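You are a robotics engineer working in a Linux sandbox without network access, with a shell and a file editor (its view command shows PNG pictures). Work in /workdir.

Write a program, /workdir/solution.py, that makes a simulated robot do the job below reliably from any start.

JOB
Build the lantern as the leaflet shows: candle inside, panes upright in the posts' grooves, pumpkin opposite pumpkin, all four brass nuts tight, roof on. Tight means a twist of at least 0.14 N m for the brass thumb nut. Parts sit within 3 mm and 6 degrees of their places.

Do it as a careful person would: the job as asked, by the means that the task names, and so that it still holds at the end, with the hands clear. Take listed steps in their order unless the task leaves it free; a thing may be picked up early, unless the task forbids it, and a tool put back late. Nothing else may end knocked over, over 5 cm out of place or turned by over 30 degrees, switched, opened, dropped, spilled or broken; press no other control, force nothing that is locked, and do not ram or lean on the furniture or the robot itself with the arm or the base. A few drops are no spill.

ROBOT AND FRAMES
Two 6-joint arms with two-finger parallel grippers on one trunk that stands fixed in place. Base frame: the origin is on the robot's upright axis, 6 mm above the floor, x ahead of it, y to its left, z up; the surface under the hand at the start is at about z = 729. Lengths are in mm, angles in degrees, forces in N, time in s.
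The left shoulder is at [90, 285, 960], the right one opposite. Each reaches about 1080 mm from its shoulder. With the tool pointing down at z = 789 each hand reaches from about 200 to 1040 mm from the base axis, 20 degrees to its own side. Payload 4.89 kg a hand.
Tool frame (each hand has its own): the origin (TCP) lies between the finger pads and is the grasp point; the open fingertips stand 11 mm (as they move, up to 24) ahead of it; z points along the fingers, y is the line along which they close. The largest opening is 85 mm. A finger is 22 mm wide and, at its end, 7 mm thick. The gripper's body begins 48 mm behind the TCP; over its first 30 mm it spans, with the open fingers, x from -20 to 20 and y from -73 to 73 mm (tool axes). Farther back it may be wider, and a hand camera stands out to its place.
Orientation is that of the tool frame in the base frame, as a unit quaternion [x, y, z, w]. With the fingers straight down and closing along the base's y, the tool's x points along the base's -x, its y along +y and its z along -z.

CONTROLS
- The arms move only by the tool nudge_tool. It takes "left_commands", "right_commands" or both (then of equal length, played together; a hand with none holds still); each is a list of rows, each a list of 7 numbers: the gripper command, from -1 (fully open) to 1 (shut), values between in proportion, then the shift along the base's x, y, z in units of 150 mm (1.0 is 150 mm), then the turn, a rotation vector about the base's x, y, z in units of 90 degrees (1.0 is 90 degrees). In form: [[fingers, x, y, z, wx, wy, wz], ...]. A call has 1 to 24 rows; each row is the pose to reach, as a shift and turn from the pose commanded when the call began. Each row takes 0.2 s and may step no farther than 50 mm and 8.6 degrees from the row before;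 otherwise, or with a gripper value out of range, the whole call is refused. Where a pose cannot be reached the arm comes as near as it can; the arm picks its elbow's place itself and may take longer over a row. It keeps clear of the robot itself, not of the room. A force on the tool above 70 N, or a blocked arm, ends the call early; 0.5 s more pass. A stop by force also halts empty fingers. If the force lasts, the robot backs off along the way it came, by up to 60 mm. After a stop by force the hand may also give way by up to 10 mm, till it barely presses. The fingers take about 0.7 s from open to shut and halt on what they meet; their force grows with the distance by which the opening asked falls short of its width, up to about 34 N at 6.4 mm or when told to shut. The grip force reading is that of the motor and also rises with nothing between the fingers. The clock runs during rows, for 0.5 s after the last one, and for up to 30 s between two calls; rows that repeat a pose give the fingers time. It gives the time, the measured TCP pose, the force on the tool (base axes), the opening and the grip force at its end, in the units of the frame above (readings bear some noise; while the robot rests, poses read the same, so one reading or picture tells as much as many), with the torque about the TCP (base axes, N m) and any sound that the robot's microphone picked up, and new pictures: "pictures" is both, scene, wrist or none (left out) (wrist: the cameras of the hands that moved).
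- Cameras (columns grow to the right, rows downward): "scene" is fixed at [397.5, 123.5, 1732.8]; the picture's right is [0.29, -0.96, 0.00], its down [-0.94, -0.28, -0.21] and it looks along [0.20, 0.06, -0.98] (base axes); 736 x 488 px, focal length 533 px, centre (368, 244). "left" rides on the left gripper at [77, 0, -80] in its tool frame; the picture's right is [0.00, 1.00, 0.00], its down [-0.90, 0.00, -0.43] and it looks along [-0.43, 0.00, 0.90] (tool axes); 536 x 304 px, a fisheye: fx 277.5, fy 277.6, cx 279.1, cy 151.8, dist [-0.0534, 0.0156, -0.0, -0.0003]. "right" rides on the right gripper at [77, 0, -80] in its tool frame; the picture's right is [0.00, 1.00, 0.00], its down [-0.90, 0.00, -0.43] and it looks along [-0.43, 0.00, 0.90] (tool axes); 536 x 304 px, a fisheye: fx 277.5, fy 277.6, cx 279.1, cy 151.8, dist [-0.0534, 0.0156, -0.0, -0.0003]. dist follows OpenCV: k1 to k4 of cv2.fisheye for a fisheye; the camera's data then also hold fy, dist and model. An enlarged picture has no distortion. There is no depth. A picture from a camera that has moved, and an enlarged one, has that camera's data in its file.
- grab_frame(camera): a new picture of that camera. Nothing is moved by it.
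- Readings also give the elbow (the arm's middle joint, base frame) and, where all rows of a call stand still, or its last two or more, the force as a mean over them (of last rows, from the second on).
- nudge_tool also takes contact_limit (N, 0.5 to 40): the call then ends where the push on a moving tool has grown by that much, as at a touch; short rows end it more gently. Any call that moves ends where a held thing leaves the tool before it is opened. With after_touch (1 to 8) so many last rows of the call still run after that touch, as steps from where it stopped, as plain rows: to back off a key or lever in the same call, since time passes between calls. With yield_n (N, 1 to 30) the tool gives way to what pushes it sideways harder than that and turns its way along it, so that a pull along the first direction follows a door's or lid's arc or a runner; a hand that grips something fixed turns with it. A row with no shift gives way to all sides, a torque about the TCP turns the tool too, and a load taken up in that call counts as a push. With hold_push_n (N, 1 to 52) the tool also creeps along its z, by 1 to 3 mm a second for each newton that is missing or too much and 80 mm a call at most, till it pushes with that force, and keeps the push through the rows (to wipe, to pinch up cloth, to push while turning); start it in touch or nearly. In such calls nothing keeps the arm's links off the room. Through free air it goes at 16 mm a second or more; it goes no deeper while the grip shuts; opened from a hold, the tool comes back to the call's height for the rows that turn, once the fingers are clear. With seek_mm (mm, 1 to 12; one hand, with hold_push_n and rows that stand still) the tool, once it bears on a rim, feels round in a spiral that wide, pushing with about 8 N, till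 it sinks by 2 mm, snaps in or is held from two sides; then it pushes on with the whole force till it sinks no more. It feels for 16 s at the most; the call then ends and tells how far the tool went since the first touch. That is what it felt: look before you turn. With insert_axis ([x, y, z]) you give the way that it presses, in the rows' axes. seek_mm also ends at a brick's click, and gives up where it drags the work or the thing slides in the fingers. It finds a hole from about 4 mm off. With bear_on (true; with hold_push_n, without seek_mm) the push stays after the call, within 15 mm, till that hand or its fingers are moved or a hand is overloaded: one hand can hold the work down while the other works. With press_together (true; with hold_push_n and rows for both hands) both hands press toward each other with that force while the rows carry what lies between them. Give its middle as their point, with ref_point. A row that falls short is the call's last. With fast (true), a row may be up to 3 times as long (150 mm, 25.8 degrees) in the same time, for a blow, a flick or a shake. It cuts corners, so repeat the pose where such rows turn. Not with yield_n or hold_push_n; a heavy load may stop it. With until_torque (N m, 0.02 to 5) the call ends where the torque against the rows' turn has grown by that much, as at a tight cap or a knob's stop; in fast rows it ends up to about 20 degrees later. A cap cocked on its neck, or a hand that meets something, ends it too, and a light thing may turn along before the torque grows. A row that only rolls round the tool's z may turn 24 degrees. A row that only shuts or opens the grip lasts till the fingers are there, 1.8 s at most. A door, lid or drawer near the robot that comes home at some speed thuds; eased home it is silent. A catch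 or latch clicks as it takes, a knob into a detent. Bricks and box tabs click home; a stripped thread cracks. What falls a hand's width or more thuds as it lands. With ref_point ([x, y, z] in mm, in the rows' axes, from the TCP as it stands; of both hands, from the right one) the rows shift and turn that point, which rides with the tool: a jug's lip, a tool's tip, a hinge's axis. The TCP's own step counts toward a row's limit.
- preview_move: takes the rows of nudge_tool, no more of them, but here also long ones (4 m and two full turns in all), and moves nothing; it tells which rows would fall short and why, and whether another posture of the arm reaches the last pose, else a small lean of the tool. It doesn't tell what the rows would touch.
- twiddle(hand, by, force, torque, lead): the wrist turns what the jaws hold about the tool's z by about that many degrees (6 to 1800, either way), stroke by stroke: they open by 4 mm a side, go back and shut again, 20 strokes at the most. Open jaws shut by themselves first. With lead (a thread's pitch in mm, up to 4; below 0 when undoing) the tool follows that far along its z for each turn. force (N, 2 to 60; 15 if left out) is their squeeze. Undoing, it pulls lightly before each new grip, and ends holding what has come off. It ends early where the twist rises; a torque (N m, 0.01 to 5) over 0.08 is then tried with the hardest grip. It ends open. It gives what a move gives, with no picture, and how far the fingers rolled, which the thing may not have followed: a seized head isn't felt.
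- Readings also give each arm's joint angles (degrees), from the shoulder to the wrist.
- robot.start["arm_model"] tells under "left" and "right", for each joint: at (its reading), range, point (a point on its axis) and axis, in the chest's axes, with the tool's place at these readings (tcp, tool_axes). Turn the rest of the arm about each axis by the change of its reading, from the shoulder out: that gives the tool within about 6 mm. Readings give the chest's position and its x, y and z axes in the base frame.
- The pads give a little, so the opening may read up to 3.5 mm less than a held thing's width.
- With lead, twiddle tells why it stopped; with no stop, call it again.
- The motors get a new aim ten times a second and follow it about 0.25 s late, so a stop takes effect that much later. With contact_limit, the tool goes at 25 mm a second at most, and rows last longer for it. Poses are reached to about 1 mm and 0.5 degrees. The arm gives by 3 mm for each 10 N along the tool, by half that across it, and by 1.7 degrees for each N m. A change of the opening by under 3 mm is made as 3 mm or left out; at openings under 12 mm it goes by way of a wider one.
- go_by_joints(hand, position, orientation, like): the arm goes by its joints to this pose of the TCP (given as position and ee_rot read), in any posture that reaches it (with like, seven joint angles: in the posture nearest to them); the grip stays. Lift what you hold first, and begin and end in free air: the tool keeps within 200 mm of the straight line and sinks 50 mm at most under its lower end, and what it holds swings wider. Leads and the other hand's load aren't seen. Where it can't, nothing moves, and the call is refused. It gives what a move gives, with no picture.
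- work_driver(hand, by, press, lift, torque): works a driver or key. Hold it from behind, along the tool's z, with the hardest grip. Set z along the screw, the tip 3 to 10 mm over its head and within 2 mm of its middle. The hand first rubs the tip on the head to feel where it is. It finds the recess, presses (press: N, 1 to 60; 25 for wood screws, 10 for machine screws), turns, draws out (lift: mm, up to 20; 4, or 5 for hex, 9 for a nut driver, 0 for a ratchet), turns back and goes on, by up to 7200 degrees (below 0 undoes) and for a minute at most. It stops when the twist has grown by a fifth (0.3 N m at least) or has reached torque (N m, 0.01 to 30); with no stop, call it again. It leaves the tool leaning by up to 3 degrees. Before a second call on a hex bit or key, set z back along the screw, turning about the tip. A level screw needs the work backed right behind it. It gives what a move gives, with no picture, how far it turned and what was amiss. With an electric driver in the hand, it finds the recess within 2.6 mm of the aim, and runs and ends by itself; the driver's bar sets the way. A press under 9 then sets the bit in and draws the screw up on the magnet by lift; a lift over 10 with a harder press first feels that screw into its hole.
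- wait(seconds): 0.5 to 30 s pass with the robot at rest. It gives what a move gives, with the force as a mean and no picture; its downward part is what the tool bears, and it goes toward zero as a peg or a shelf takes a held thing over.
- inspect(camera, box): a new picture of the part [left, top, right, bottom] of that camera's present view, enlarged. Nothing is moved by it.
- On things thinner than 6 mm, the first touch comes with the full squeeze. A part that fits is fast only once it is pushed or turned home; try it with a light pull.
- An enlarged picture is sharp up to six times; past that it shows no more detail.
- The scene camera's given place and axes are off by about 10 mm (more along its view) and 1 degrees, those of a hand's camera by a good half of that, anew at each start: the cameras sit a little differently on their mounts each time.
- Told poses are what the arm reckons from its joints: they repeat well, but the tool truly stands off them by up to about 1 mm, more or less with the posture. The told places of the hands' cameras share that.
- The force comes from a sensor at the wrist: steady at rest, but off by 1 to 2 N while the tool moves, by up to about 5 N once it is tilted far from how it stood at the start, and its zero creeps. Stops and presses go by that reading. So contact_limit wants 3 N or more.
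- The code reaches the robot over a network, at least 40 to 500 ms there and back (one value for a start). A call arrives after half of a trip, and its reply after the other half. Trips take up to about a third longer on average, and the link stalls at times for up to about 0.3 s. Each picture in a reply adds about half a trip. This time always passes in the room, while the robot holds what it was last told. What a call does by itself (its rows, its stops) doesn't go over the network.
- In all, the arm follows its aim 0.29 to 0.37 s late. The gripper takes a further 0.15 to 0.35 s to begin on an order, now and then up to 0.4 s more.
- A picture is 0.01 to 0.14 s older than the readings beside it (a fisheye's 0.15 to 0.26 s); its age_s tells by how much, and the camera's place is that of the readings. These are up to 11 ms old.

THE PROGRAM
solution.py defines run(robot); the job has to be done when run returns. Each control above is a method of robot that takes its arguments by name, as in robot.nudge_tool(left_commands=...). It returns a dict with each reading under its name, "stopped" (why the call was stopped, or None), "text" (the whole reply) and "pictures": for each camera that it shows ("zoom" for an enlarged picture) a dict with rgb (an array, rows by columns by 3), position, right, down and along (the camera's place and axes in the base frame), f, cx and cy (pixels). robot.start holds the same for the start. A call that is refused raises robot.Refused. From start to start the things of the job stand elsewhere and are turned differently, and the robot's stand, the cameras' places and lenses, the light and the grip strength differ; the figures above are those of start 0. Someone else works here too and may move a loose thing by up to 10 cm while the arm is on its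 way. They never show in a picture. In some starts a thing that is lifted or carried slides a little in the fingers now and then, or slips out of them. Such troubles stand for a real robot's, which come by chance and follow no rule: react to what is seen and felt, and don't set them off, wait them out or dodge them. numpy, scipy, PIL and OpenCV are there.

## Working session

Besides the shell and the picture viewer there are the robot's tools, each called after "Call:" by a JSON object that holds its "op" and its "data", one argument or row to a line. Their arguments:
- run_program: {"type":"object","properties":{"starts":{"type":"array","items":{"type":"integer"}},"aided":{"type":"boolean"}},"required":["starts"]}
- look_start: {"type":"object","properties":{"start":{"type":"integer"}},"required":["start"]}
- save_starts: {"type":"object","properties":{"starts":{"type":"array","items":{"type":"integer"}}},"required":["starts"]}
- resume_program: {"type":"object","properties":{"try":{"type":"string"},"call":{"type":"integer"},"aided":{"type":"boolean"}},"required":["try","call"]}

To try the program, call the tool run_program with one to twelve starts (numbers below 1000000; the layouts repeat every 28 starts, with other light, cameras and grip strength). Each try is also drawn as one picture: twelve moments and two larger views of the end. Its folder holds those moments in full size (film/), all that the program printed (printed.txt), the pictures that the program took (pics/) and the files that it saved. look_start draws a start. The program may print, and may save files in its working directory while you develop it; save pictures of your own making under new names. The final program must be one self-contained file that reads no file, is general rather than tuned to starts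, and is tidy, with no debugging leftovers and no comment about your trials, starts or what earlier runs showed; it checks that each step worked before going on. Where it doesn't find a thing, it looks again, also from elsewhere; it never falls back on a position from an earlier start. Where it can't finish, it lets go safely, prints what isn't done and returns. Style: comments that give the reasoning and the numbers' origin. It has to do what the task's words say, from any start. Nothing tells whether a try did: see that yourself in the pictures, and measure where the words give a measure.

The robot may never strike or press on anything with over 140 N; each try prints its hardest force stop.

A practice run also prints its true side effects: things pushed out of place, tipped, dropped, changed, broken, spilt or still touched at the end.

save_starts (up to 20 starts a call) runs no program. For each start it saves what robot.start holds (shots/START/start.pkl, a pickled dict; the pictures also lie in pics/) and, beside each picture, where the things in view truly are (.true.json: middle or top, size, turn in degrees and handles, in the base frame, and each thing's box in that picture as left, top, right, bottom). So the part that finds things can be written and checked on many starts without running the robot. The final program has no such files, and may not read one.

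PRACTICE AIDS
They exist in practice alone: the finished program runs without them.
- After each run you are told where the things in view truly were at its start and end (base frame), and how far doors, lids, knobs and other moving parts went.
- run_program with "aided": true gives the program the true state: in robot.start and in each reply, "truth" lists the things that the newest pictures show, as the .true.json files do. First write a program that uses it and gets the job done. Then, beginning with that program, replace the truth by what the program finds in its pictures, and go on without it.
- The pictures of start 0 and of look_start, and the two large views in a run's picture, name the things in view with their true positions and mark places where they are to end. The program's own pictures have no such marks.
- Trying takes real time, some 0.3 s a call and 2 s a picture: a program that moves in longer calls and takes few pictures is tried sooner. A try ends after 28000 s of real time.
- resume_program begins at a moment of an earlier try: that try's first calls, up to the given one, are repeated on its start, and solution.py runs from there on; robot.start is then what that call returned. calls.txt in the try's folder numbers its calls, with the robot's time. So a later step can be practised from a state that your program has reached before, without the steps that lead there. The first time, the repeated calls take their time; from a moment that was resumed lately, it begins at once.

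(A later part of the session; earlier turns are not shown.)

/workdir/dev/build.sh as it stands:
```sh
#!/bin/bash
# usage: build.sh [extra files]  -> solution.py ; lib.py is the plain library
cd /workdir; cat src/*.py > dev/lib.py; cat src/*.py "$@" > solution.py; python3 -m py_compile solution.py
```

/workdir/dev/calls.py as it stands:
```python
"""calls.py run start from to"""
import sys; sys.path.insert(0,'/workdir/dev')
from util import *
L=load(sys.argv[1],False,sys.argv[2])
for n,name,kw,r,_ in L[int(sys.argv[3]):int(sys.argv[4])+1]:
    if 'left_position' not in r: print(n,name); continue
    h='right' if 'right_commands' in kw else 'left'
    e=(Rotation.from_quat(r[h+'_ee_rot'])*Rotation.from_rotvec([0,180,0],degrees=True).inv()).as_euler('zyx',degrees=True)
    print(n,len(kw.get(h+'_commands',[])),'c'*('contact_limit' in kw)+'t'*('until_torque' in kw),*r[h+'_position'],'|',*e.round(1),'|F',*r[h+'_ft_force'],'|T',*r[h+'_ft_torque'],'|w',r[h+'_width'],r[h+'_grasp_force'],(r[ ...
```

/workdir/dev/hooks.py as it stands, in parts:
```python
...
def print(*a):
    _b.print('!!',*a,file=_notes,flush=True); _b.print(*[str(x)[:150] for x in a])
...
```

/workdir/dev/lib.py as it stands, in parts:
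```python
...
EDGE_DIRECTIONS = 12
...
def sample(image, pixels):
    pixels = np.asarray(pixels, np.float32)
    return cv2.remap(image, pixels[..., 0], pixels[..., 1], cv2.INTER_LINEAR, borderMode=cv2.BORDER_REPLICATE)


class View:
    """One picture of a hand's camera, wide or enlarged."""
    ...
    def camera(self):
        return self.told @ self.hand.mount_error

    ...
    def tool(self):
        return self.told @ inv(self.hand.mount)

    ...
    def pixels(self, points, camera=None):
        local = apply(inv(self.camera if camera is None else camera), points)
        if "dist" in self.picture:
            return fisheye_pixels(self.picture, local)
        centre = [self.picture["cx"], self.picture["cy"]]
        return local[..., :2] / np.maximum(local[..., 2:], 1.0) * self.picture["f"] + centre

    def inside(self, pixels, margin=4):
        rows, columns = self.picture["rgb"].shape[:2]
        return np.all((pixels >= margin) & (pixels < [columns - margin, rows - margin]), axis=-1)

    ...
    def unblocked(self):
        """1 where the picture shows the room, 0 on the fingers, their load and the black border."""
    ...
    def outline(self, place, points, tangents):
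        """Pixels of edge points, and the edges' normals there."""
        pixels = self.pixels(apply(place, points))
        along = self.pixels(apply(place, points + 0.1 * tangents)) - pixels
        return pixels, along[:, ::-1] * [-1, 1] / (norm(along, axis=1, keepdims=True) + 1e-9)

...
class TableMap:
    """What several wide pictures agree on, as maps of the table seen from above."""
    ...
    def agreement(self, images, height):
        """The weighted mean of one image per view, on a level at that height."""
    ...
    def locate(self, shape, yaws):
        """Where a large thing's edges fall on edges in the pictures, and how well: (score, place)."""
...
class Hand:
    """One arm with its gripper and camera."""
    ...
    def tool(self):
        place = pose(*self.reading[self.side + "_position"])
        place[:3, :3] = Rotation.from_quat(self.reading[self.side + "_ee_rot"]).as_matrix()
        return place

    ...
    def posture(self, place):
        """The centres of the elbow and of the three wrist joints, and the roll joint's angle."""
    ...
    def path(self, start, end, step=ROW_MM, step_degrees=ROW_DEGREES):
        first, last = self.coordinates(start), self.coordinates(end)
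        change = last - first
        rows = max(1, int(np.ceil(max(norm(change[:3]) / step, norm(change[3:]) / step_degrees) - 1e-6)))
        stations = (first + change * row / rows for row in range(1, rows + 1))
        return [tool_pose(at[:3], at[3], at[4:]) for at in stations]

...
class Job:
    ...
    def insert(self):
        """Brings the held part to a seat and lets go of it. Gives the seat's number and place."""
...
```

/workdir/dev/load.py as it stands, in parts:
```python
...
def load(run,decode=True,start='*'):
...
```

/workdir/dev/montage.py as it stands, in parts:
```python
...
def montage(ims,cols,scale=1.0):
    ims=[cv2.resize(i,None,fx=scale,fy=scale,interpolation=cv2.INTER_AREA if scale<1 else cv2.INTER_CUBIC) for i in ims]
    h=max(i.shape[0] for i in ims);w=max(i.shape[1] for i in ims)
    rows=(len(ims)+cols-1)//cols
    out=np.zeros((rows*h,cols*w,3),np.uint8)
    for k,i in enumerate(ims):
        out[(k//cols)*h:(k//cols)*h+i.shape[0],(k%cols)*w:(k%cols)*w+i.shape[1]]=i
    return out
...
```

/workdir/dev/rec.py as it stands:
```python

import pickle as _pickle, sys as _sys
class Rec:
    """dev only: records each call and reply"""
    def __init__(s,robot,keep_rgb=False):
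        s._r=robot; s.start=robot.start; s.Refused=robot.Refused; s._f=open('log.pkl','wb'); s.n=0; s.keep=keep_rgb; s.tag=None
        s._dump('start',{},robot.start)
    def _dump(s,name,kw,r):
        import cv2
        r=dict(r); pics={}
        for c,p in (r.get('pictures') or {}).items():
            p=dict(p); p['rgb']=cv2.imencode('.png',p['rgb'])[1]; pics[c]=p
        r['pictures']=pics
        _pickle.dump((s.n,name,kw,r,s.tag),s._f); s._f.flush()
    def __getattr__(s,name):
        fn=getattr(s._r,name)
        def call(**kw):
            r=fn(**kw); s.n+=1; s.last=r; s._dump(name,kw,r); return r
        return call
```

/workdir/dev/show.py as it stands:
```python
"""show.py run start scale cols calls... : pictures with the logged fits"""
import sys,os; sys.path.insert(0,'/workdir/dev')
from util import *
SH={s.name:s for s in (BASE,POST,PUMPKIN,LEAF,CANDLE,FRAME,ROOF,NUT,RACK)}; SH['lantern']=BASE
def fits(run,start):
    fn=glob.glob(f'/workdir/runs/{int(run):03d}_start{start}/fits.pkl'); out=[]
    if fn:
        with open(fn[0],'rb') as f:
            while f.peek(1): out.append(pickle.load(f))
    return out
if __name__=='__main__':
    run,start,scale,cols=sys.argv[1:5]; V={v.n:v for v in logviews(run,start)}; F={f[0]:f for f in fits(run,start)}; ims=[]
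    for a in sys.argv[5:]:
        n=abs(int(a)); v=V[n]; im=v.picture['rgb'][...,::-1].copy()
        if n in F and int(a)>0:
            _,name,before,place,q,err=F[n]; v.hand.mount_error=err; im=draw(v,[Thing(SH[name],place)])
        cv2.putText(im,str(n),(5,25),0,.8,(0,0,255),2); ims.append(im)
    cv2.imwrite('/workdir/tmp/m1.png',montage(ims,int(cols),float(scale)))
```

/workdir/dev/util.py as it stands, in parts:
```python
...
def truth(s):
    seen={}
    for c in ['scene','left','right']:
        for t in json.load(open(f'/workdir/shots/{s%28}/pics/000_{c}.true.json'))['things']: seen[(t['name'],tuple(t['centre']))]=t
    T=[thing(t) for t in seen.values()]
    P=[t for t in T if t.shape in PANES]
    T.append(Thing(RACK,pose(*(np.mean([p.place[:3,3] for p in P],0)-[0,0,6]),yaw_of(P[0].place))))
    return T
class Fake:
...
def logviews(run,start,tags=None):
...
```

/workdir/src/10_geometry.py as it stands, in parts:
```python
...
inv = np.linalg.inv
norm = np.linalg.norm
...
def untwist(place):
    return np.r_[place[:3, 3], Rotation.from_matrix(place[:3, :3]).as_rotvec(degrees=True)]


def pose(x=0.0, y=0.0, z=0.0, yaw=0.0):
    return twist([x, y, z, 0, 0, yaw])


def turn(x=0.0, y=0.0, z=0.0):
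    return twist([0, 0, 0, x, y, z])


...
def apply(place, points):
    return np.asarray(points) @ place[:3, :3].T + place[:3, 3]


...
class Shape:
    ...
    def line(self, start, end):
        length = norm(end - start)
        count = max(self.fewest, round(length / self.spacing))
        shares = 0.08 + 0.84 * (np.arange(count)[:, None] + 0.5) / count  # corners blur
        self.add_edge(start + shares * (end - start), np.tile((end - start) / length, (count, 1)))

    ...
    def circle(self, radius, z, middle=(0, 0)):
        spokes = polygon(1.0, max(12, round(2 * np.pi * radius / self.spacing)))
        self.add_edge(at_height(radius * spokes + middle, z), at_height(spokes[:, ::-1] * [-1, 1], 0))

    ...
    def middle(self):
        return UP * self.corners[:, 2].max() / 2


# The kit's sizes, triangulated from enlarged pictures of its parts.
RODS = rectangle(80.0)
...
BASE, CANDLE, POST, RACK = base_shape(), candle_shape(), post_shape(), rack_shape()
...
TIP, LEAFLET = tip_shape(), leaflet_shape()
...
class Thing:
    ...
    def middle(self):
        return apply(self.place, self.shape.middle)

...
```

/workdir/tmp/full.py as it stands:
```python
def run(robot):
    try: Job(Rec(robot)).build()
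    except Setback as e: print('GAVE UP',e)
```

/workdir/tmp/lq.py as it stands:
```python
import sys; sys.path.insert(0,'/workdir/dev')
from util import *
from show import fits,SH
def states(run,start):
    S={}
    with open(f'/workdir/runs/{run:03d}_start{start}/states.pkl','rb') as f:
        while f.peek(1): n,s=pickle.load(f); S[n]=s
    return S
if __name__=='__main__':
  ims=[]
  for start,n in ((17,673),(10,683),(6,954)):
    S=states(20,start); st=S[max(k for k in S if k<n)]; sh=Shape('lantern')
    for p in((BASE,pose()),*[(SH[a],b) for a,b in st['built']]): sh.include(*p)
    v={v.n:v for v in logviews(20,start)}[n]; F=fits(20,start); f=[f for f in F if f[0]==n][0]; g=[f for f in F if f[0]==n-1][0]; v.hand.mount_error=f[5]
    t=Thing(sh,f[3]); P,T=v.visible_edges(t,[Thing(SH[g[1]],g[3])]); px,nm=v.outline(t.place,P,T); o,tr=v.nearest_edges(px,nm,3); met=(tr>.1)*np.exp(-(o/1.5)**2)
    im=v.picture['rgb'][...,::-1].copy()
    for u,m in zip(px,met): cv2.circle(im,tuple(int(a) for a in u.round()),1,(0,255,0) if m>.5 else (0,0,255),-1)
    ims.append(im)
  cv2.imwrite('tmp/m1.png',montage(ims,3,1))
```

View /workdir/runs/022_start20/film.png

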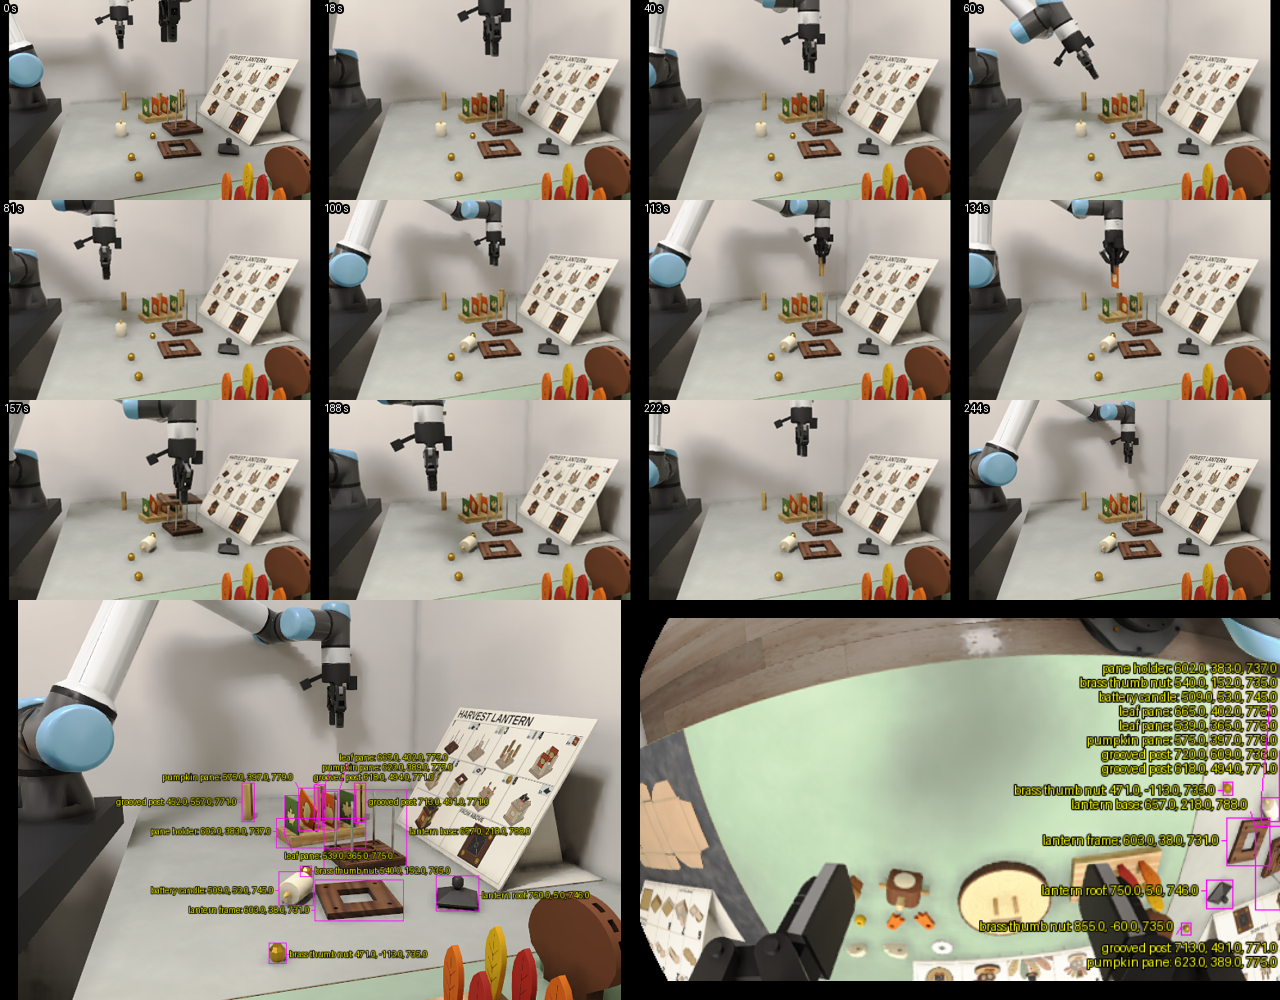

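```bash
cd /workdir && python3 dev/calls.py 22 20 159 170 j; python3 dev/calls.py 22 18 155 170 j; cat > tmp/x.py <<'E'
import sys; sys.path.insert(0,'/workdir/tmp')
from lq import *
for s in (18,20):
    L=load(22,True,s); h=Hand(Fake(L[0][3]),'left'); r=L[-1][3]; h.reading=r
    print(s,h.tool[:3,3],r['left_elbow'],h.posture(h.tool), h.shoulder, 'home',h.home[:3,3], L[0][3]['left_elbow'])
    print(r['text'][:600])
for s in range(28):
    st=pickle.load(open(f'/workdir/shots/{s}/start.pkl','rb')); T=truth(s); M=np.array([t.middle for t in T])
    lan=[t for t in T if t.shape is BASE][0]
    print(s,st['left_position'],st['right_position'],st['left_elbow'],'lan',lan.middle[:2].round(),'x',M[:,0].min().round(),M[:,0].max().round(),'y',M[:,1].min().round(),M[:,1].max().round(), len(T))
E
python3 tmp/x.py
```

```text
159 grab_frame
160 14  679.5 608.7 945.5 | -0.0 0.0 0.2 |F 0.2 -0.2 -0.3 |T 0.03 0.02 -0.01 |w 85.3 0.0  -28.8 24.4 0.0 89.6 114.0 90.2 -28.8
161 inspect
162 6  695.8 691.8 946.6 | -0.0 0.0 0.2 |F 0.0 -0.2 -0.3 |T 0.03 -0.01 0.0 |w 85.3 0.0 row 6 : the arm was blocked (forearm on  -34.3 29.9 0.0 81.0 111.1 90.1 -34.3
155 grab_frame
156 14  627.7 639.0 950.7 | -0.2 -0.0 0.2 |F -0.1 0.0 0.0 |T -0.01 -0.01 0.0 |w 84.8 0.0  -33.8 19.1 0.0 96.4 115.6 90.1 -34.0
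157 inspect
158 6  638.1 682.6 951.8 | -0.3 -0.0 0.1 |F 0.1 0.8 -0.1 |T -0.13 0.02 0.01 |w 84.8 0.0 row 5 : the arm was blocked (forearm on  -36.6 22.4 0.0 91.5 114.0 90.1 -36.9
18 [638.1 682.6 951.8] [194.1, 510.9, 1353.0] (array([[ 270.1 ,  409.11, 1352.9 ],
       [ 477.95,  730.15, 1193.68],
       [ 557.79,  622.53, 1193.68],
       [ 638.1 ,  682.12, 1193.8 ]]), np.float64(-36.91459798503865)) [ 60.13 420.18 960.  ] home [ 653.9  458.9 1027.4] [160.0, 443.0, 1373.1]
clock: 286.4
left_position: [638.1, 682.6, 951.8]
left_ee_rot: [0.003, 1.0, 0.001, 0.0]
left_ft_force: [0.1, 0.8, -0.1]
left_ft_torque: [-0.13, 0.02, 0.01]
left_width: 84.8
left_grasp_force: 0.0
left_joint angles: [-36.6, 22.4, 0.0, 91.5, 114.0, 90.1, -36.9]
left_elbow: [194.1, 510.9, 1353.0]
right_position: [359.7, -598.9, 1099.7]
right_ee_rot: [0.0, 1.0, 0.001, 0.0]
right_ft_force: [0.0, 0.0, 0.4]
right_ft_torque: [0.03, -0.02, -0.01]
right_width: 85.2
right_grasp_force: 0.0
right_joint angles: [-53.5, -23.5, 0.0, 114.7, 91.1, 90.0, -53.4]
right_elbow: [-35.0, -280.0, 1349.9]
left joints all
20 [695.8 691.8 946.6] [239.1, 534.1, 1327.9] (array([[ 310.41,  428.51, 1328.25],
       [ 537.73,  745.34, 1188.37],
       [ 613.13,  634.56, 1188.37],
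       [ 695.8 ,  690.83, 1188.6 ]]), np.float64(-34.24147914104101)) [ 59.9 420.1 959.8] home [ 447.3  421.9 1033.7] [-48.1, 371.8, 1368.2]
clock: 244.0
left_position: [695.8, 691.8, 946.6]
left_ee_rot: [0.0, 1.0, 0.002, 0.0]
left_ft_force: [0.0, -0.2, -0.3]
left_mean force: [0.86, 9.94, 1.01]
left_ft_torque: [0.03, -0.01, 0.0]
left_width: 85.3
left_grasp_force: 0.0
left_joint angles: [-34.3, 29.9, 0.0, 81.0, 111.1, 90.1, -34.3]
left_elbow: [239.1, 534.1, 1327.9]
right_position: [360.0, -599.7, 1099.5]
right_ee_rot: [0.0, 1.0, 0.0, 0.0]
right_ft_force: [0.3, 0.5, 0.3]
right_mean force: [1.54, 1.73, 0.13]
right_ft_torque: [-0.07, 0.03, 0.0]
right_width: 85.3
right_grasp_force: 0.1
right_joint angles: [-53.4, -23.4, 0.0, 114.6, 91.2
0 [614.3, 403.7, 1073.1] [559.4, -37.5, 1065.6] [112.1, 424.0, 1382.0] lan [554.  93.] x 369.0 757.0 y -184.0 523.0 17
1 [686.6, 380.3, 1009.8] [546.8, -123.4, 994.3] [197.1, 434.1, 1361.9] lan [654. 109.] x 442.0 729.0 y -216.0 462.0 17
2 [527.8, 378.9, 1052.9] [645.0, -54.4, 974.6] [29.8, 407.0, 1383.9] lan [564. 176.] x 399.0 741.0 y -112.0 554.0 17
3 [520.6, 372.1, 1063.0] [559.2, -38.4, 1001.2] [21.1, 405.0, 1382.7] lan [644. 253.] x 460.0 827.0 y -60.0 541.0 17
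4 [493.6, 504.3, 1083.6] [559.6, 11.7, 978.2] [4.0, 381.9, 1380.0] lan [615. 243.] x 458.0 724.0 y -92.0 516.0 17
5 [534.6, 385.0, 1008.9] [699.4, -201.9, 999.5] [49.8, 411.0, 1385.0] lan [659. 117.] x 459.0 736.0 y -250.0 398.0 17
6 [528.4, 187.0, 994.3] [656.1, -390.5, 1049.8] [100.0, 405.0, 1383.0] lan [ 478. -160.] x 448.0 874.0 y -323.0 438.0 17
7 [452.5, 403.8, 994.8] [560.2, -16.9, 1064.8] [-31.9, 384.0, 1372.9] lan [697. 231.] x 417.0 776.0 y -96.0 546.0 17
8 [552.2, 283.8, 1023.9] [590.5, -185.5, 1033.8] [78.9, 413.2, 1385.1] lan [704.  94.] x 422.0 745.0 y -241.0 431.0 17
9 [525.5, 362.4, 1075.4] [559.9, -32.5, 1029.8] [25.0, 407.0, 1383.0] lan [602. 155.] x 461.0 741.0 y -164.0 467.0 17
10 [439.4, 406.6, 1022.0] [557.7, -57.4, 1065.3] [-54.0, 374.0, 1367.1] lan [666. 223.] x 491.0 818.0 y -100.0 590.0 17
11 [648.9, 468.5, 995.7] [656.1, -187.3, 1021.1] [163.9, 446.2, 1371.0] lan [536. 116.] x 422.0 755.0 y -142.0 430.0 17
12 [557.4, 493.5, 1038.6] [559.5, -33.4, 1076.5] [69.0, 415.9, 1384.9] lan [655. 220.] x 385.0 859.0 y -73.0 476.0 17
13 [647.8, 408.3, 1002.1] [604.6, -112.6, 1008.3] [161.1, 434.0, 1372.8] lan [693. 157.] x 470.0 841.0 y -140.0 463.0 17
14 [648.6, 455.3, 1025.6] [560.4, -5.8, 1005.1] [155.0, 440.9, 1374.1] lan [528. 209.] x 501.0 812.0 y -98.0 535.0 17
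15 [632.4, 465.2, 998.9] [547.4, -121.0, 1080.1] [147.9, 441.0, 1374.9] lan [537. 141.] x 460.0 825.0 y -173.0 520.0 17
16 [475.2, 512.8, 1053.3] [557.6, -55.5, 1046.2] [-4.9, 373.0, 1377.0] lan [474. 266.] x 453.0 745.0 y -117.0 609.0 17
17 [531.9, 574.4, 1006.6] [560.3, -7.2, 1030.9] [72.9, 419.9, 1385.0] lan [560. 151.] x 431.0 801.0 y -146.0 526.0 17
18 [653.9, 458.9, 1027.4] [557.8, -52.2, 1061.7] [160.0, 443.0, 1373.1] lan [576. 216.] x 466.0 772.0 y -128.0 611.0 17
19 [572.5, 338.5, 1036.1] [557.2, -65.8, 1076.9] [85.1, 416.1, 1384.0] lan [695. 177.] x 473.0 803.0 y -162.0 487.0 17
20 [447.3, 421.9, 1033.7] [559.0, -42.5, 1060.0] [-48.1, 371.8, 1368.2] lan [657. 218.] x 434.0 855.0 y -113.0 563.0 17
21 [485.6, 345.4, 1017.1] [597.2, -42.0, 1016.2] [-0.1, 404.0, 1379.9] lan [674.  30.] x 389.0 801.0 y -145.0 575.0 17
22 [537.1, 480.0, 1063.2] [560.4, -18.1, 973.5] [42.0, 405.0, 1384.0] lan [567. 238.] x 450.0 749.0 y -131.0 566.0 17
23 [524.0, 467.8, 1063.7] [560.3, -30.1, 1064.2] [27.9, 399.0, 1383.1] lan [690. 240.] x 473.0 821.0 y -103.0 552.0 17
24 [384.6, 520.7, 1085.9] [559.8, 27.3, 1049.2] [-71.8, 298.2, 1345.2] lan [749. 478.] x 616.0 919.0 y 78.0 798.0 17
25 [583.3, 325.1, 1010.4] [540.4, -149.1, 1050.0] [105.0, 415.8, 1383.0] lan [587. 190.] x 498.0 753.0 y -183.0 565.0 17
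26 [612.9, 327.5, 986.2] [666.4, -220.6, 1010.5] [141.0, 419.0, 1376.8] lan [616. 119.] x 469.0 750.0 y -185.0 492.0 17
27 [596.6, 350.0, 1078.0] [542.7, -140.4, 982.4] [97.9, 418.0, 1383.0] lan [521.  76.] x 467.0 808.0 y -212.0 439.0 17
```

```bash
cd /workdir && dev/build.sh dev/rec.py dev/hooks.py tmp/full.py && cat > tmp/room.py <<'E'
import sys; sys.path.insert(0,'/workdir/tmp')
from lq import *
ims=[]; out={}
for run,start in [(22,s) for s in (18,19,20,21,22,23,24,25)]+[(20,6),(20,12)]:
    V=[v for v in logviews(run,start) if 'dist' in v.picture][:12]; S=states(run,start); st=S[min(S)]
    V[0].hand.mount_error=st['hands']['left']['mount_error']; M=TableMap(V,st['table'])
    q,p=M.locate(LEAFLET,np.arange(-14,14.1,1)); out[start]=p
    T=truth(start); loc=np.array([apply(inv(p),t.middle) for t in T])
    print(start,f'{q:.2f}',untwist(p)[[0,1,5]],'parts in leaflet frame',loc.min(0)[:2].round(),loc.max(0)[:2].round(), 'homes',apply(inv(p),[V[0].hand.home[:3,3]])[0,:2].round())
    if start in(18,20): print('  wrist1',apply(inv(p),{18:[478,730,1194],20:[537.7,745.3,1188]}[start]))
    g=np.moveaxis(np.mgrid[260:-700:-4,700:-700:-4],0,-1); M.grid=apply(p,np.dstack([g,0*g[...,0]]))[...,:2]
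    im=np.dstack([M.agreement([v.picture['rgb'][...,k].astype(np.float32) for v in V],0)/np.maximum(M.agreement([np.ones(v.unblocked.shape,np.float32) for v in V],0),1e-3) for k in(2,1,0)]).clip(0,255).astype(np.uint8).copy()
    for y in range(-600,700,100): cv2.line(im,((700-y)//4,0),((700-y)//4,6),(0,0,255))
    for x in range(-600,300,100): cv2.line(im,(0,(260-x)//4),(6,(260-x)//4),(0,0,255))
    cv2.putText(im,str(start),(290,230),0,.7,(0,0,255),2); ims.append(im)
cv2.imwrite('tmp/m1.png',montage(ims,4,1))
E
python3 tmp/room.py
```

```text
18 0.08 [789.69 251.64   2.  ] parts in leaflet frame [-332. -374.] [-31. 365.] homes [-128.  212.]
  wrist1 [-294.8   488.94  462.71]
19 0.05 [817.87 194.72   4.  ] parts in leaflet frame [-354. -338.] [  6. 293.] homes [-235.  161.]
20 0.05 [807.25 234.01   6.  ] parts in leaflet frame [-375. -310.] [ 17. 358.] homes [-338.  224.]
  wrist1 [-214.62  536.67  462.87]
21 0.06 [785.45 207.63   2.  ] parts in leaflet frame [-399. -350.] [  5. 368.] homes [-295.  148.]
22 0.05 [808.86 219.6    4.  ] parts in leaflet frame [-371. -333.] [-67. 366.] homes [-253.  279.]
23 0.06 [799.36 276.74   2.  ] parts in leaflet frame [-336. -380.] [ 11. 275.] homes [-269.  201.]
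24 0.04 [268.43 -79.39  -7.  ] parts in leaflet frame [326. 199.] [595. 932.] homes [ 42. 610.]
25 0.04 [805.08 219.59   8.  ] parts in leaflet frame [-312. -364.] [-10. 351.] homes [-205.  135.]
6 0.06 [785.57  65.39   1.  ] parts in leaflet frame [-344. -382.] [ 84. 375.] homes [-255.  126.]
12 0.06 [778.06 224.84   5.  ] parts in leaflet frame [-405. -304.] [ 67. 259.] homes [-196.  287.]
```

View /workdir/tmp/m1.png

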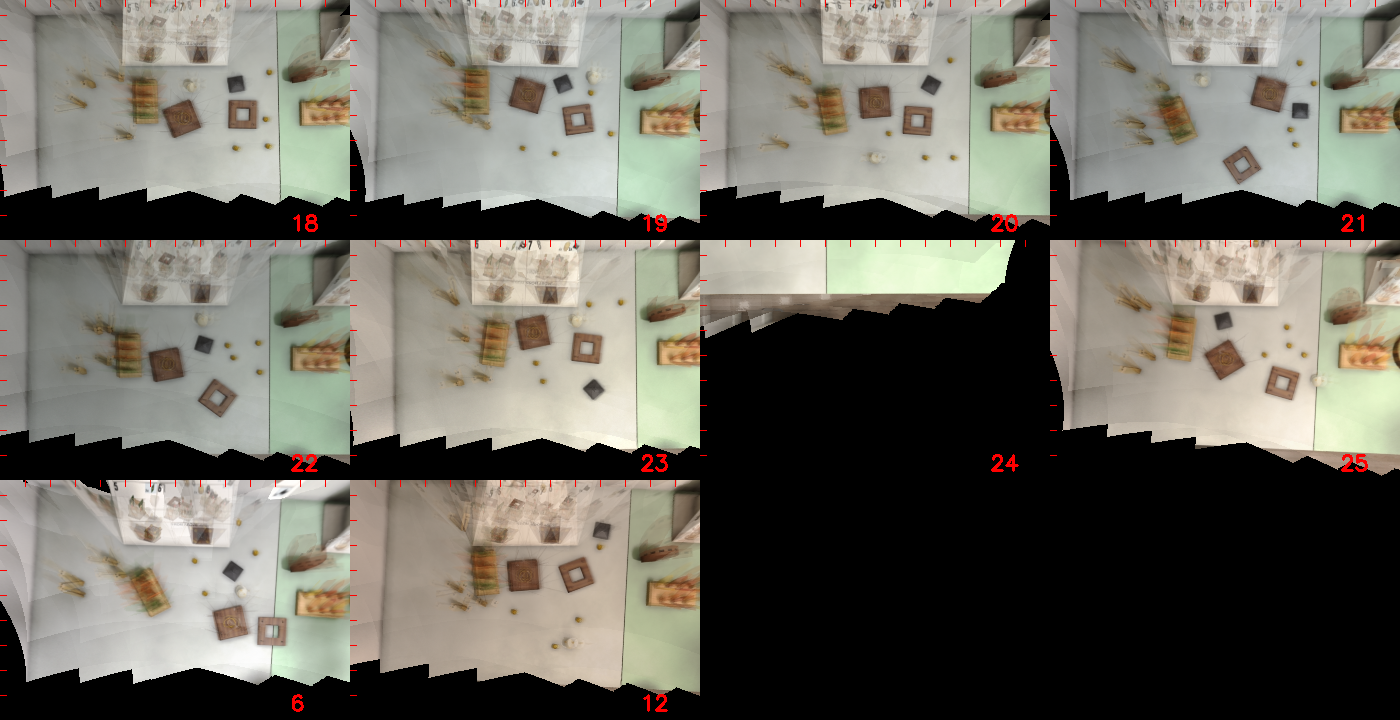

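```bash
cd /workdir && cat > tmp/x.py <<'E'
import sys; sys.path.insert(0,'/workdir/tmp')
from lq import *
ims=[]
for s in range(28):
    st=pickle.load(open(f'/workdir/shots/{s}/start.pkl','rb')); im=st['pictures']['scene']['rgb'][...,::-1].copy(); cv2.putText(im,str(s),(20,460),0,1.7,(0,0,255),3); ims.append(im)
    if s in(0,6,24): print({k:v for k,v in st['pictures']['scene'].items() if k!='rgb'})
cv2.imwrite('tmp/m1.png',montage(ims,6,.36))
E
python3 tmp/x.py
```

```text
{'position': array([ 397.5,  123.5, 1732.8]), 'right': array([ 0.29, -0.96,  0.  ]), 'down': array([-0.94, -0.28, -0.21]), 'along': array([ 0.2 ,  0.06, -0.98]), 'f': 533.3, 'cx': 368.0, 'cy': 244.0, 'age_s': 0.06}
{'position': array([ 179.4, -215.5, 2075.2]), 'right': array([ 0.39, -0.92,  0.  ]), 'down': array([-0.87, -0.37, -0.33]), 'along': array([ 0.3 ,  0.13, -0.94]), 'f': 670.4, 'cx': 368.0, 'cy': 244.0, 'age_s': 0.067}
{'position': array([ 450.2,  407.9, 1773.8]), 'right': array([-0.19, -0.98,  0.  ]), 'down': array([-0.93,  0.18, -0.31]), 'along': array([ 0.31, -0.06, -0.95]), 'f': 635.0, 'cx': 368.0, 'cy': 244.0, 'age_s': 0.015}
```

View /workdir/tmp/m1.png

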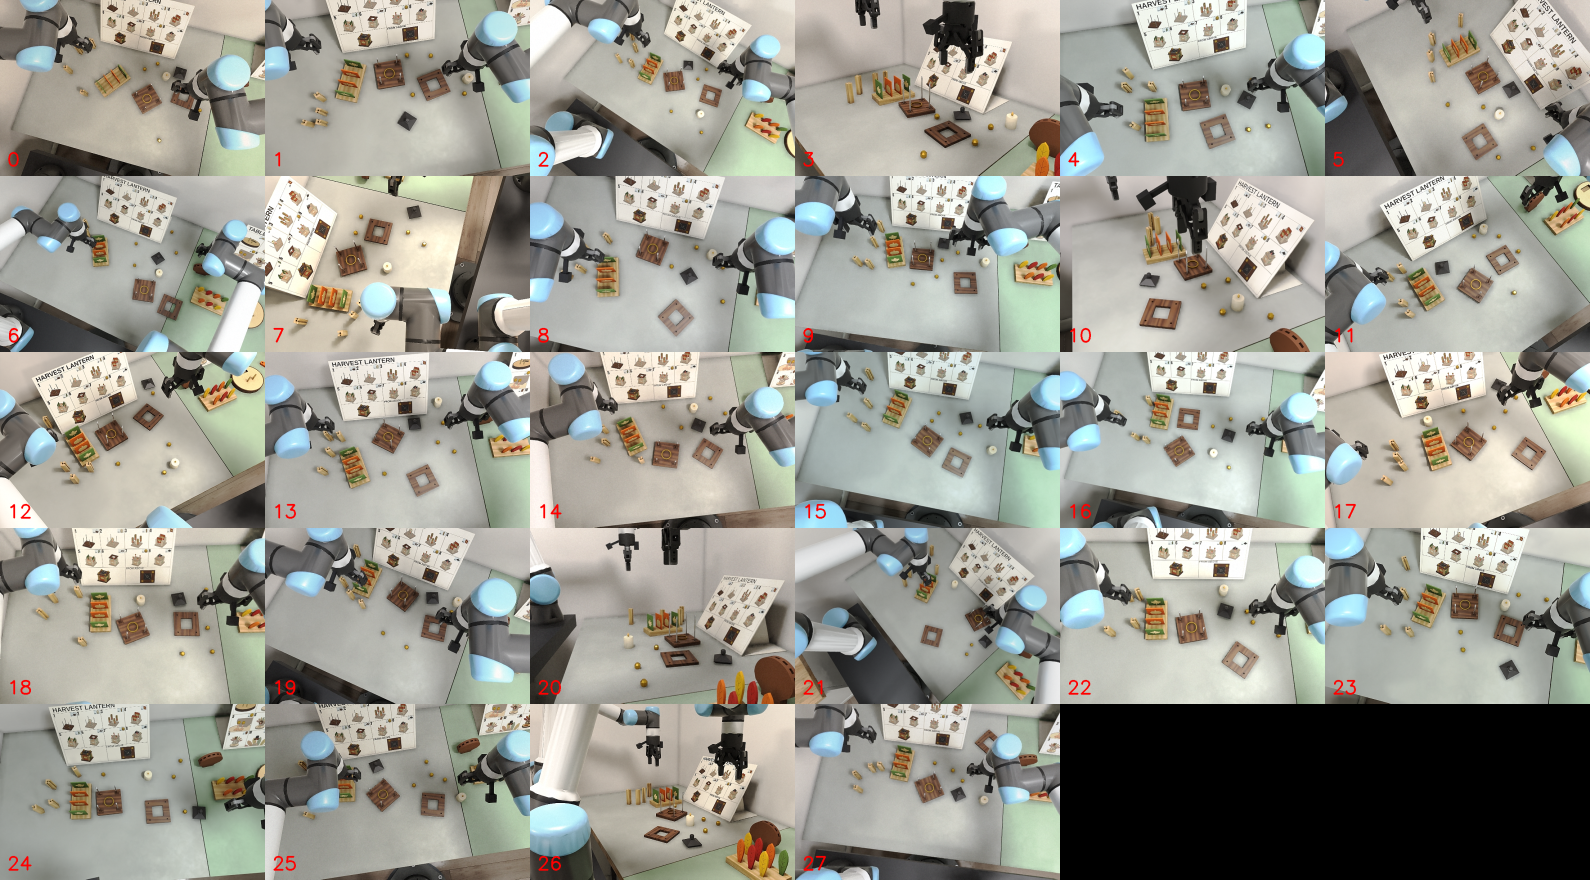

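```bash
cd /workdir && cat > tmp/sc.py <<'E'
import sys; sys.path.insert(0,'/workdir/tmp')
from lq import *
import time
class H: width=85; load=None; grip=None; mount_error=np.eye(4)
def locate(views,shape,near,span,turns,step):
    line=np.arange(-span,span+1,step); shifts=np.array(list(itertools.product(line,line,[0.0])),np.float32)
    scores=np.zeros((len(turns),len(shifts)))
    for view in views:
        maps=np.array([cv2.blur(cv2.dilate(layer,np.ones((3,3))),(3,3)) for layer in view.edge_maps]); maps-=np.array([cv2.blur(m,(15,15)) for m in maps])
        maps[:,[0,-1]]=maps[:,:,[0,-1]]=0
        for k,angle in enumerate(turns):
            place=near@turn(z=angle)
            _,normals=view.outline(place,shape.points,shape.tangents)
            direction=np.round(np.arctan2(normals[:,1],normals[:,0])/np.pi*EDGE_DIRECTIONS).astype(int)
            moved=(view.pixels(apply(place,shape.points)+shifts[:,None])+.5).astype(int).clip(0,np.array(maps.shape[:0:-1])-1)
            scores[k]+=maps[direction%EDGE_DIRECTIONS,moved[...,1],moved[...,0]].clip(-.3,.3).mean(axis=1)
    k,i=np.unravel_index(scores.argmax(),scores.shape); far=norm(shifts-shifts[i],axis=1)>35
    return scores.max(),scores[:,far].max(),pose(*shifts[i])@near@turn(z=turns[k])
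ims=[]
for s in range(28):
    st=pickle.load(open(f'/workdir/shots/{s}/start.pkl','rb')); v=View(st['pictures']['scene'],H); t=time.time()
    q,q2,p=locate([v],LEAFLET,pose(850,(st['left_position'][1]+st['right_position'][1])/2,735),250,np.arange(-15,15.1,1.5),6)
    print(s,f'{q:.2f} {q2:.2f}',untwist(p)[[0,1,5]],f'{time.time()-t:.1f}',end=' | ' if s%2==0 else '\n')
    im=v.picture['rgb'][...,::-1].copy()
    for u in v.pixels(apply(p,LEAFLET.points)): cv2.circle(im,tuple(int(a) for a in u),3,(255,0,0),-1)
    ims.append(im)
cv2.imwrite('tmp/m1.png',montage(ims,6,.3))
E
python3 tmp/sc.py
```

```text
0 0.18 0.14 [816.  227.1   3. ] 1.2 | 1 0.12 0.10 [786.    94.45   3.  ] 1.0
2 0.21 0.15 [792.   206.25  -1.5 ] 1.0 | 3 0.14 0.09 [792.   306.85   6.  ] 1.0
4 0.19 0.11 [768.  182.   10.5] 1.0 | 5 0.13 0.12 [816.    75.55   0.  ] 1.0
6 0.17 0.13 [798.    80.25   1.5 ] 1.0 | 7 0.18 0.12 [828.   267.45   6.  ] 1.0
8 0.14 0.10 [780.   111.15  -3.  ] 1.0 | 9 0.14 0.12 [834.   172.95   4.5 ] 1.0
10 0.12 0.12 [828.  224.6   4.5] 1.0 | 11 0.19 0.15 [786.   94.6   3. ] 1.0
12 0.17 0.17 [858.   214.05   4.5 ] 1.0 | 13 0.17 0.15 [822.   167.85  -1.5 ] 1.0
14 0.20 0.12 [780.   268.75   1.5 ] 1.0 | 15 0.18 0.13 [804.  186.1   0. ] 1.0
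16 0.20 0.13 [798.   284.65  10.5 ] 1.0 | 17 0.15 0.11 [768.  201.6  -1.5] 1.1
18 0.19 0.14 [774.   247.35   3.  ] 1.1 | 19 0.14 0.14 [840.   198.35   4.5 ] 1.0
20 0.12 0.11 [804.  233.7   6. ] 1.0 | 21 0.16 0.13 [798.  207.7   3. ] 1.0
22 0.19 0.13 [792.   220.95   4.5 ] 1.1 | 23 0.13 0.11 [798.   280.85   3.  ] 1.0
24 0.16 0.13 [960.  432.   -4.5] 1.1 | 25 0.15 0.11 [816.  240.    7.5] 1.1
26 0.16 0.10 [852.   163.45   3.  ] 1.1 | 27 0.19 0.14 [774.  148.8   1.5] 1.1
```

View /workdir/tmp/m1.png

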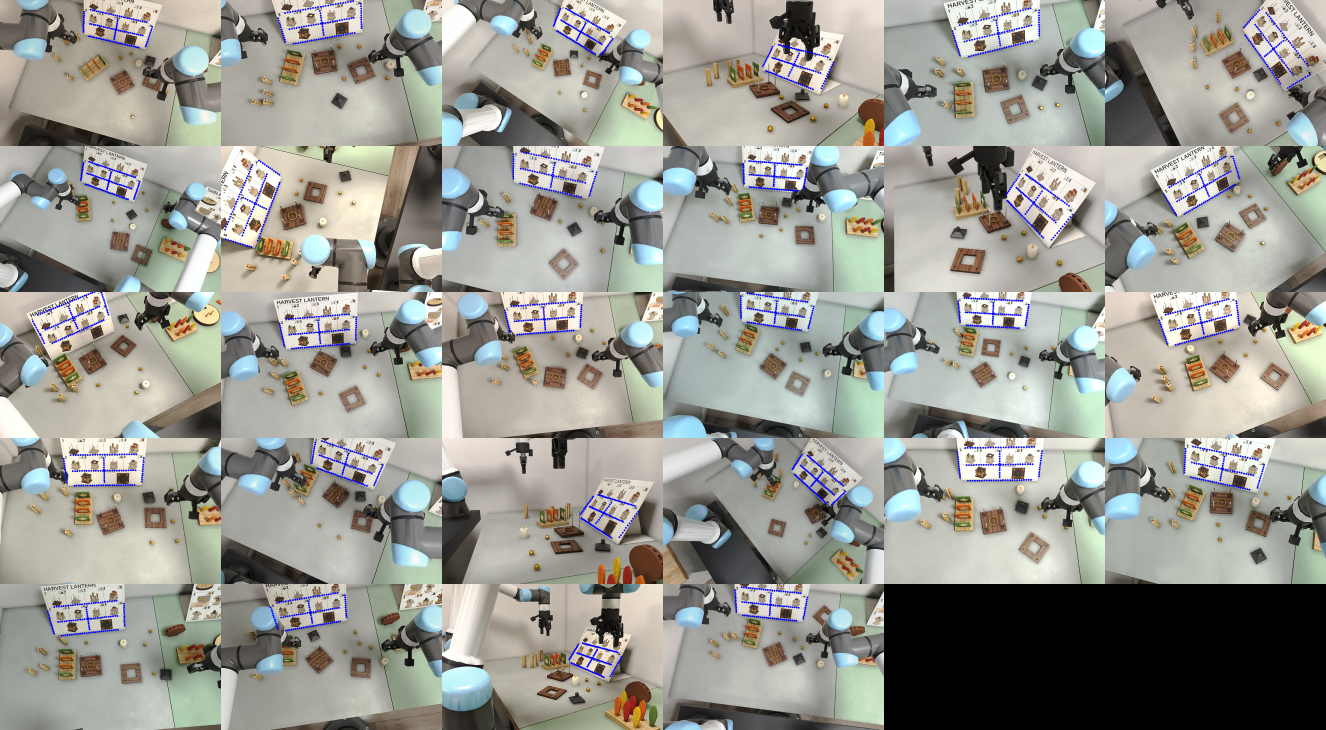

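```bash
cd /workdir && cat > tmp/sweeps.py <<'E'
"""cache of all sweeps: list of (run,start,k,views,table,state)"""
import sys,os; sys.path.insert(0,'/workdir/tmp')
from lq import *
def build():
    out=[]
    for run,start in [(22,s) for s in range(18,26)]+[(20,s) for s in (5,6,7,8,9,10,11,12,14,15,16,17)]+[(16,s) for s in (1,2,3,4)]+[(15,0),(15,13)]:
        W=[v for v in logviews(run,start) if 'dist' in v.picture]; S=states(run,start); st=S[min(S)]
        for k in range(2 if run==22 else 1):
            V=W[12*k:12*k+12]
            out.append(dict(run=run,start=start,k=k,pics=[v.picture for v in V],table=st['table'],err=st['hands']['left']['mount_error'],mount=V[0].hand.mount,lantern=st['lantern']))
    pickle.dump(out,open('/workdir/tmp/sweeps.pkl','wb'))
def sweeps():
    for d in pickle.load(open('/workdir/tmp/sweeps.pkl','rb')):
        class H: width=85; load=None; grip=None; mount_error=d['err']; mount=d['mount']
        d['views']=[View(p,H) for p in d['pics']]; yield d
if __name__=='__main__': build()
E
python3 tmp/sweeps.py; cat > tmp/x.py <<'E'
import sys; sys.path.insert(0,'/workdir/tmp')
from sweeps import *
def locate(self, shape, yaws):
        edges = [cv2.blur(np.max(view.edge_maps, axis=0), (3, 3)) for view in self.views]
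        edges = [image - cv2.blur(image, (15, 15)) for image in edges]  # clutter counts for nothing
        heights = shape.points[:, 2].round()
        layers = {height: self.agreement(edges, height).clip(-0.1, 0.1) for height in set(heights)}
        S=[]
        for yaw in yaws:
            cells = (apply(pose(yaw=yaw), shape.points)[:, :2] / self.CELL).round().astype(int)
            S.append(sum(np.roll(layers[height], -cell, (0, 1)) for height, cell in zip(heights, cells)) / len(cells))
        S=np.array(S)*(self.grid[...,0]>600); k,i,j=np.unravel_index(S.argmax(),S.shape); far=norm(self.grid-self.grid[i,j],axis=2)>35
        k2,i2,j2=np.unravel_index((S*far).argmax(),S.shape)
        return S.max(),(S*far).max(),self.grid[i,j],yaws[k],self.grid[i2,j2]-self.grid[i,j]
for n,d in enumerate(sweeps()):
    q,q2,p,a,o=locate(TableMap(d['views'],d['table']),LEAFLET,np.arange(-14,14.1))
    print(d['start'],f'{q:.3f} {q2:.3f}',p.round(),a,o,end=' | ' if n%2==0 else '\n')
E
python3 tmp/x.py
```

```text
bash:  5530 Killed                     python3 tmp/x.py
```

```bash
cd /workdir && free -g | head -2; cat /sys/fs/cgroup/memory.max; sed -i "s/d\['views'\]=\[View(p,H) for p in d\['pics'\]\]; yield d/yield dict(d,views=[View(p,H) for p in d['pics']])/" tmp/sweeps.py && python3 tmp/x.py
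```

```text
               total        used        free      shared  buff/cache   available
Mem:               3           0           3           0           0           3
18 0.077 0.054 [790. 252.] 2.0 [ 0. 40.] | 18 0.080 0.054 [789. 255.] 2.0 [ 0. 36.]
19 0.053 0.043 [818. 195.] 4.0 [-4. 44.] | 19 0.055 0.046 [814. 195.] 3.0 [ -4. 112.]
20 0.054 0.039 [807. 234.] 6.0 [-16. 212.] | 20 0.053 0.038 [811. 233.] 5.0 [-20. 212.]
21 0.062 0.054 [785. 208.] 2.0 [  0. -64.] | 21 0.064 0.057 [786. 212.] 2.0 [  0. -68.]
22 0.055 0.041 [809. 220.] 4.0 [-4. 68.] | 22 0.053 0.039 [809. 219.] 4.0 [-4. 68.]
23 0.062 0.042 [799. 277.] 2.0 [  0. -64.] | 23 0.070 0.046 [799. 277.] 2.0 [  0. -64.]
24 0.034 0.030 [964. 449.] -6.0 [-104. -604.] | 24 0.035 0.030 [965. 448.] -5.0 [  36. -388.]
25 0.042 0.039 [805. 220.] 8.0 [-28. 212.] | 25 0.044 0.044 [805. 219.] 8.0 [-28. 212.]
5 0.057 0.049 [802.  68.] -2.0 [ 4. 80.] | 6 0.060 0.046 [786.  65.] 1.0 [   0. -104.]
7 0.044 0.033 [839. 242.] 6.0 [-20. 216.] | 8 0.071 0.042 [810.  75.] -4.0 [ -4. -40.]
9 0.063 0.048 [796. 151.] 3.0 [  4. -68.] | 10 0.054 0.038 [804. 191.] 1.0 [ 0. 76.]
11 0.039 0.036 [790.  98.] 3.0 [-4. 72.] | 12 0.065 0.051 [778. 225.] 5.0 [-4. 36.]
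14 0.064 0.046 [813. 257.] 3.0 [  4. -68.] | 15 0.050 0.041 [790. 174.] 1.0 [ 0. 72.]
16 0.038 0.028 [793. 285.] 10.0 [-12.  76.] | 17 0.072 0.056 [779. 197.] -1.0 [ 0. 68.]
1 0.064 0.051 [788.  85.] 1.0 [  4. -76.] | 2 0.049 0.043 [800. 201.] -2.0 [ 0. 40.]
3 0.050 0.038 [808. 269.] 4.0 [-4. 72.] | 4 0.038 0.030 [779. 203.] 10.0 [-4. 36.]
0 0.066 0.047 [804. 212.] 1.0 [   4. -100.] | 13 0.061 0.048 [807. 157.] -3.0 [ 4. 72.]cat: /sys/fs/cgroup/memory.max: No such file or directory
```

```bash
cd /workdir && cat > tmp/x.py <<'E'
import sys; sys.path.insert(0,'/workdir/tmp')
from sweeps import *
P={18:(790,252,2),25:(805,220,8),24:(964,449,-5.5),11:(790,98,3),16:(793,285,10),6:(786,65,1)}; ims=[]
for d in sweeps():
    if d['k'] or d['start'] not in P: continue
    x,y,a=P[d['start']]; sheet=pose(x,y,d['table'],a)@pose(z=4)@turn(y=37)
    g=np.moveaxis(np.mgrid[300:-20:-1,230:-230:-1],0,-1); pts=apply(sheet,np.dstack([0*g[...,0],g[...,1],g[...,0]]))
    acc=0;tot=1e-6
    for v in d['views'][4:]:
        px=v.pixels(pts); w=(v.inside(px)*sample(v.unblocked,px)*(300/norm(pts-v.camera[:3,3],axis=2))**8)[...,None]; acc=acc+w*sample(v.picture['rgb'],px); tot=tot+w
    ims.append((acc/tot)[...,::-1].astype(np.uint8))
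cv2.imwrite('tmp/m1.png',montage(ims,3,1))
E
python3 tmp/x.py
```

```text
(no output)
```

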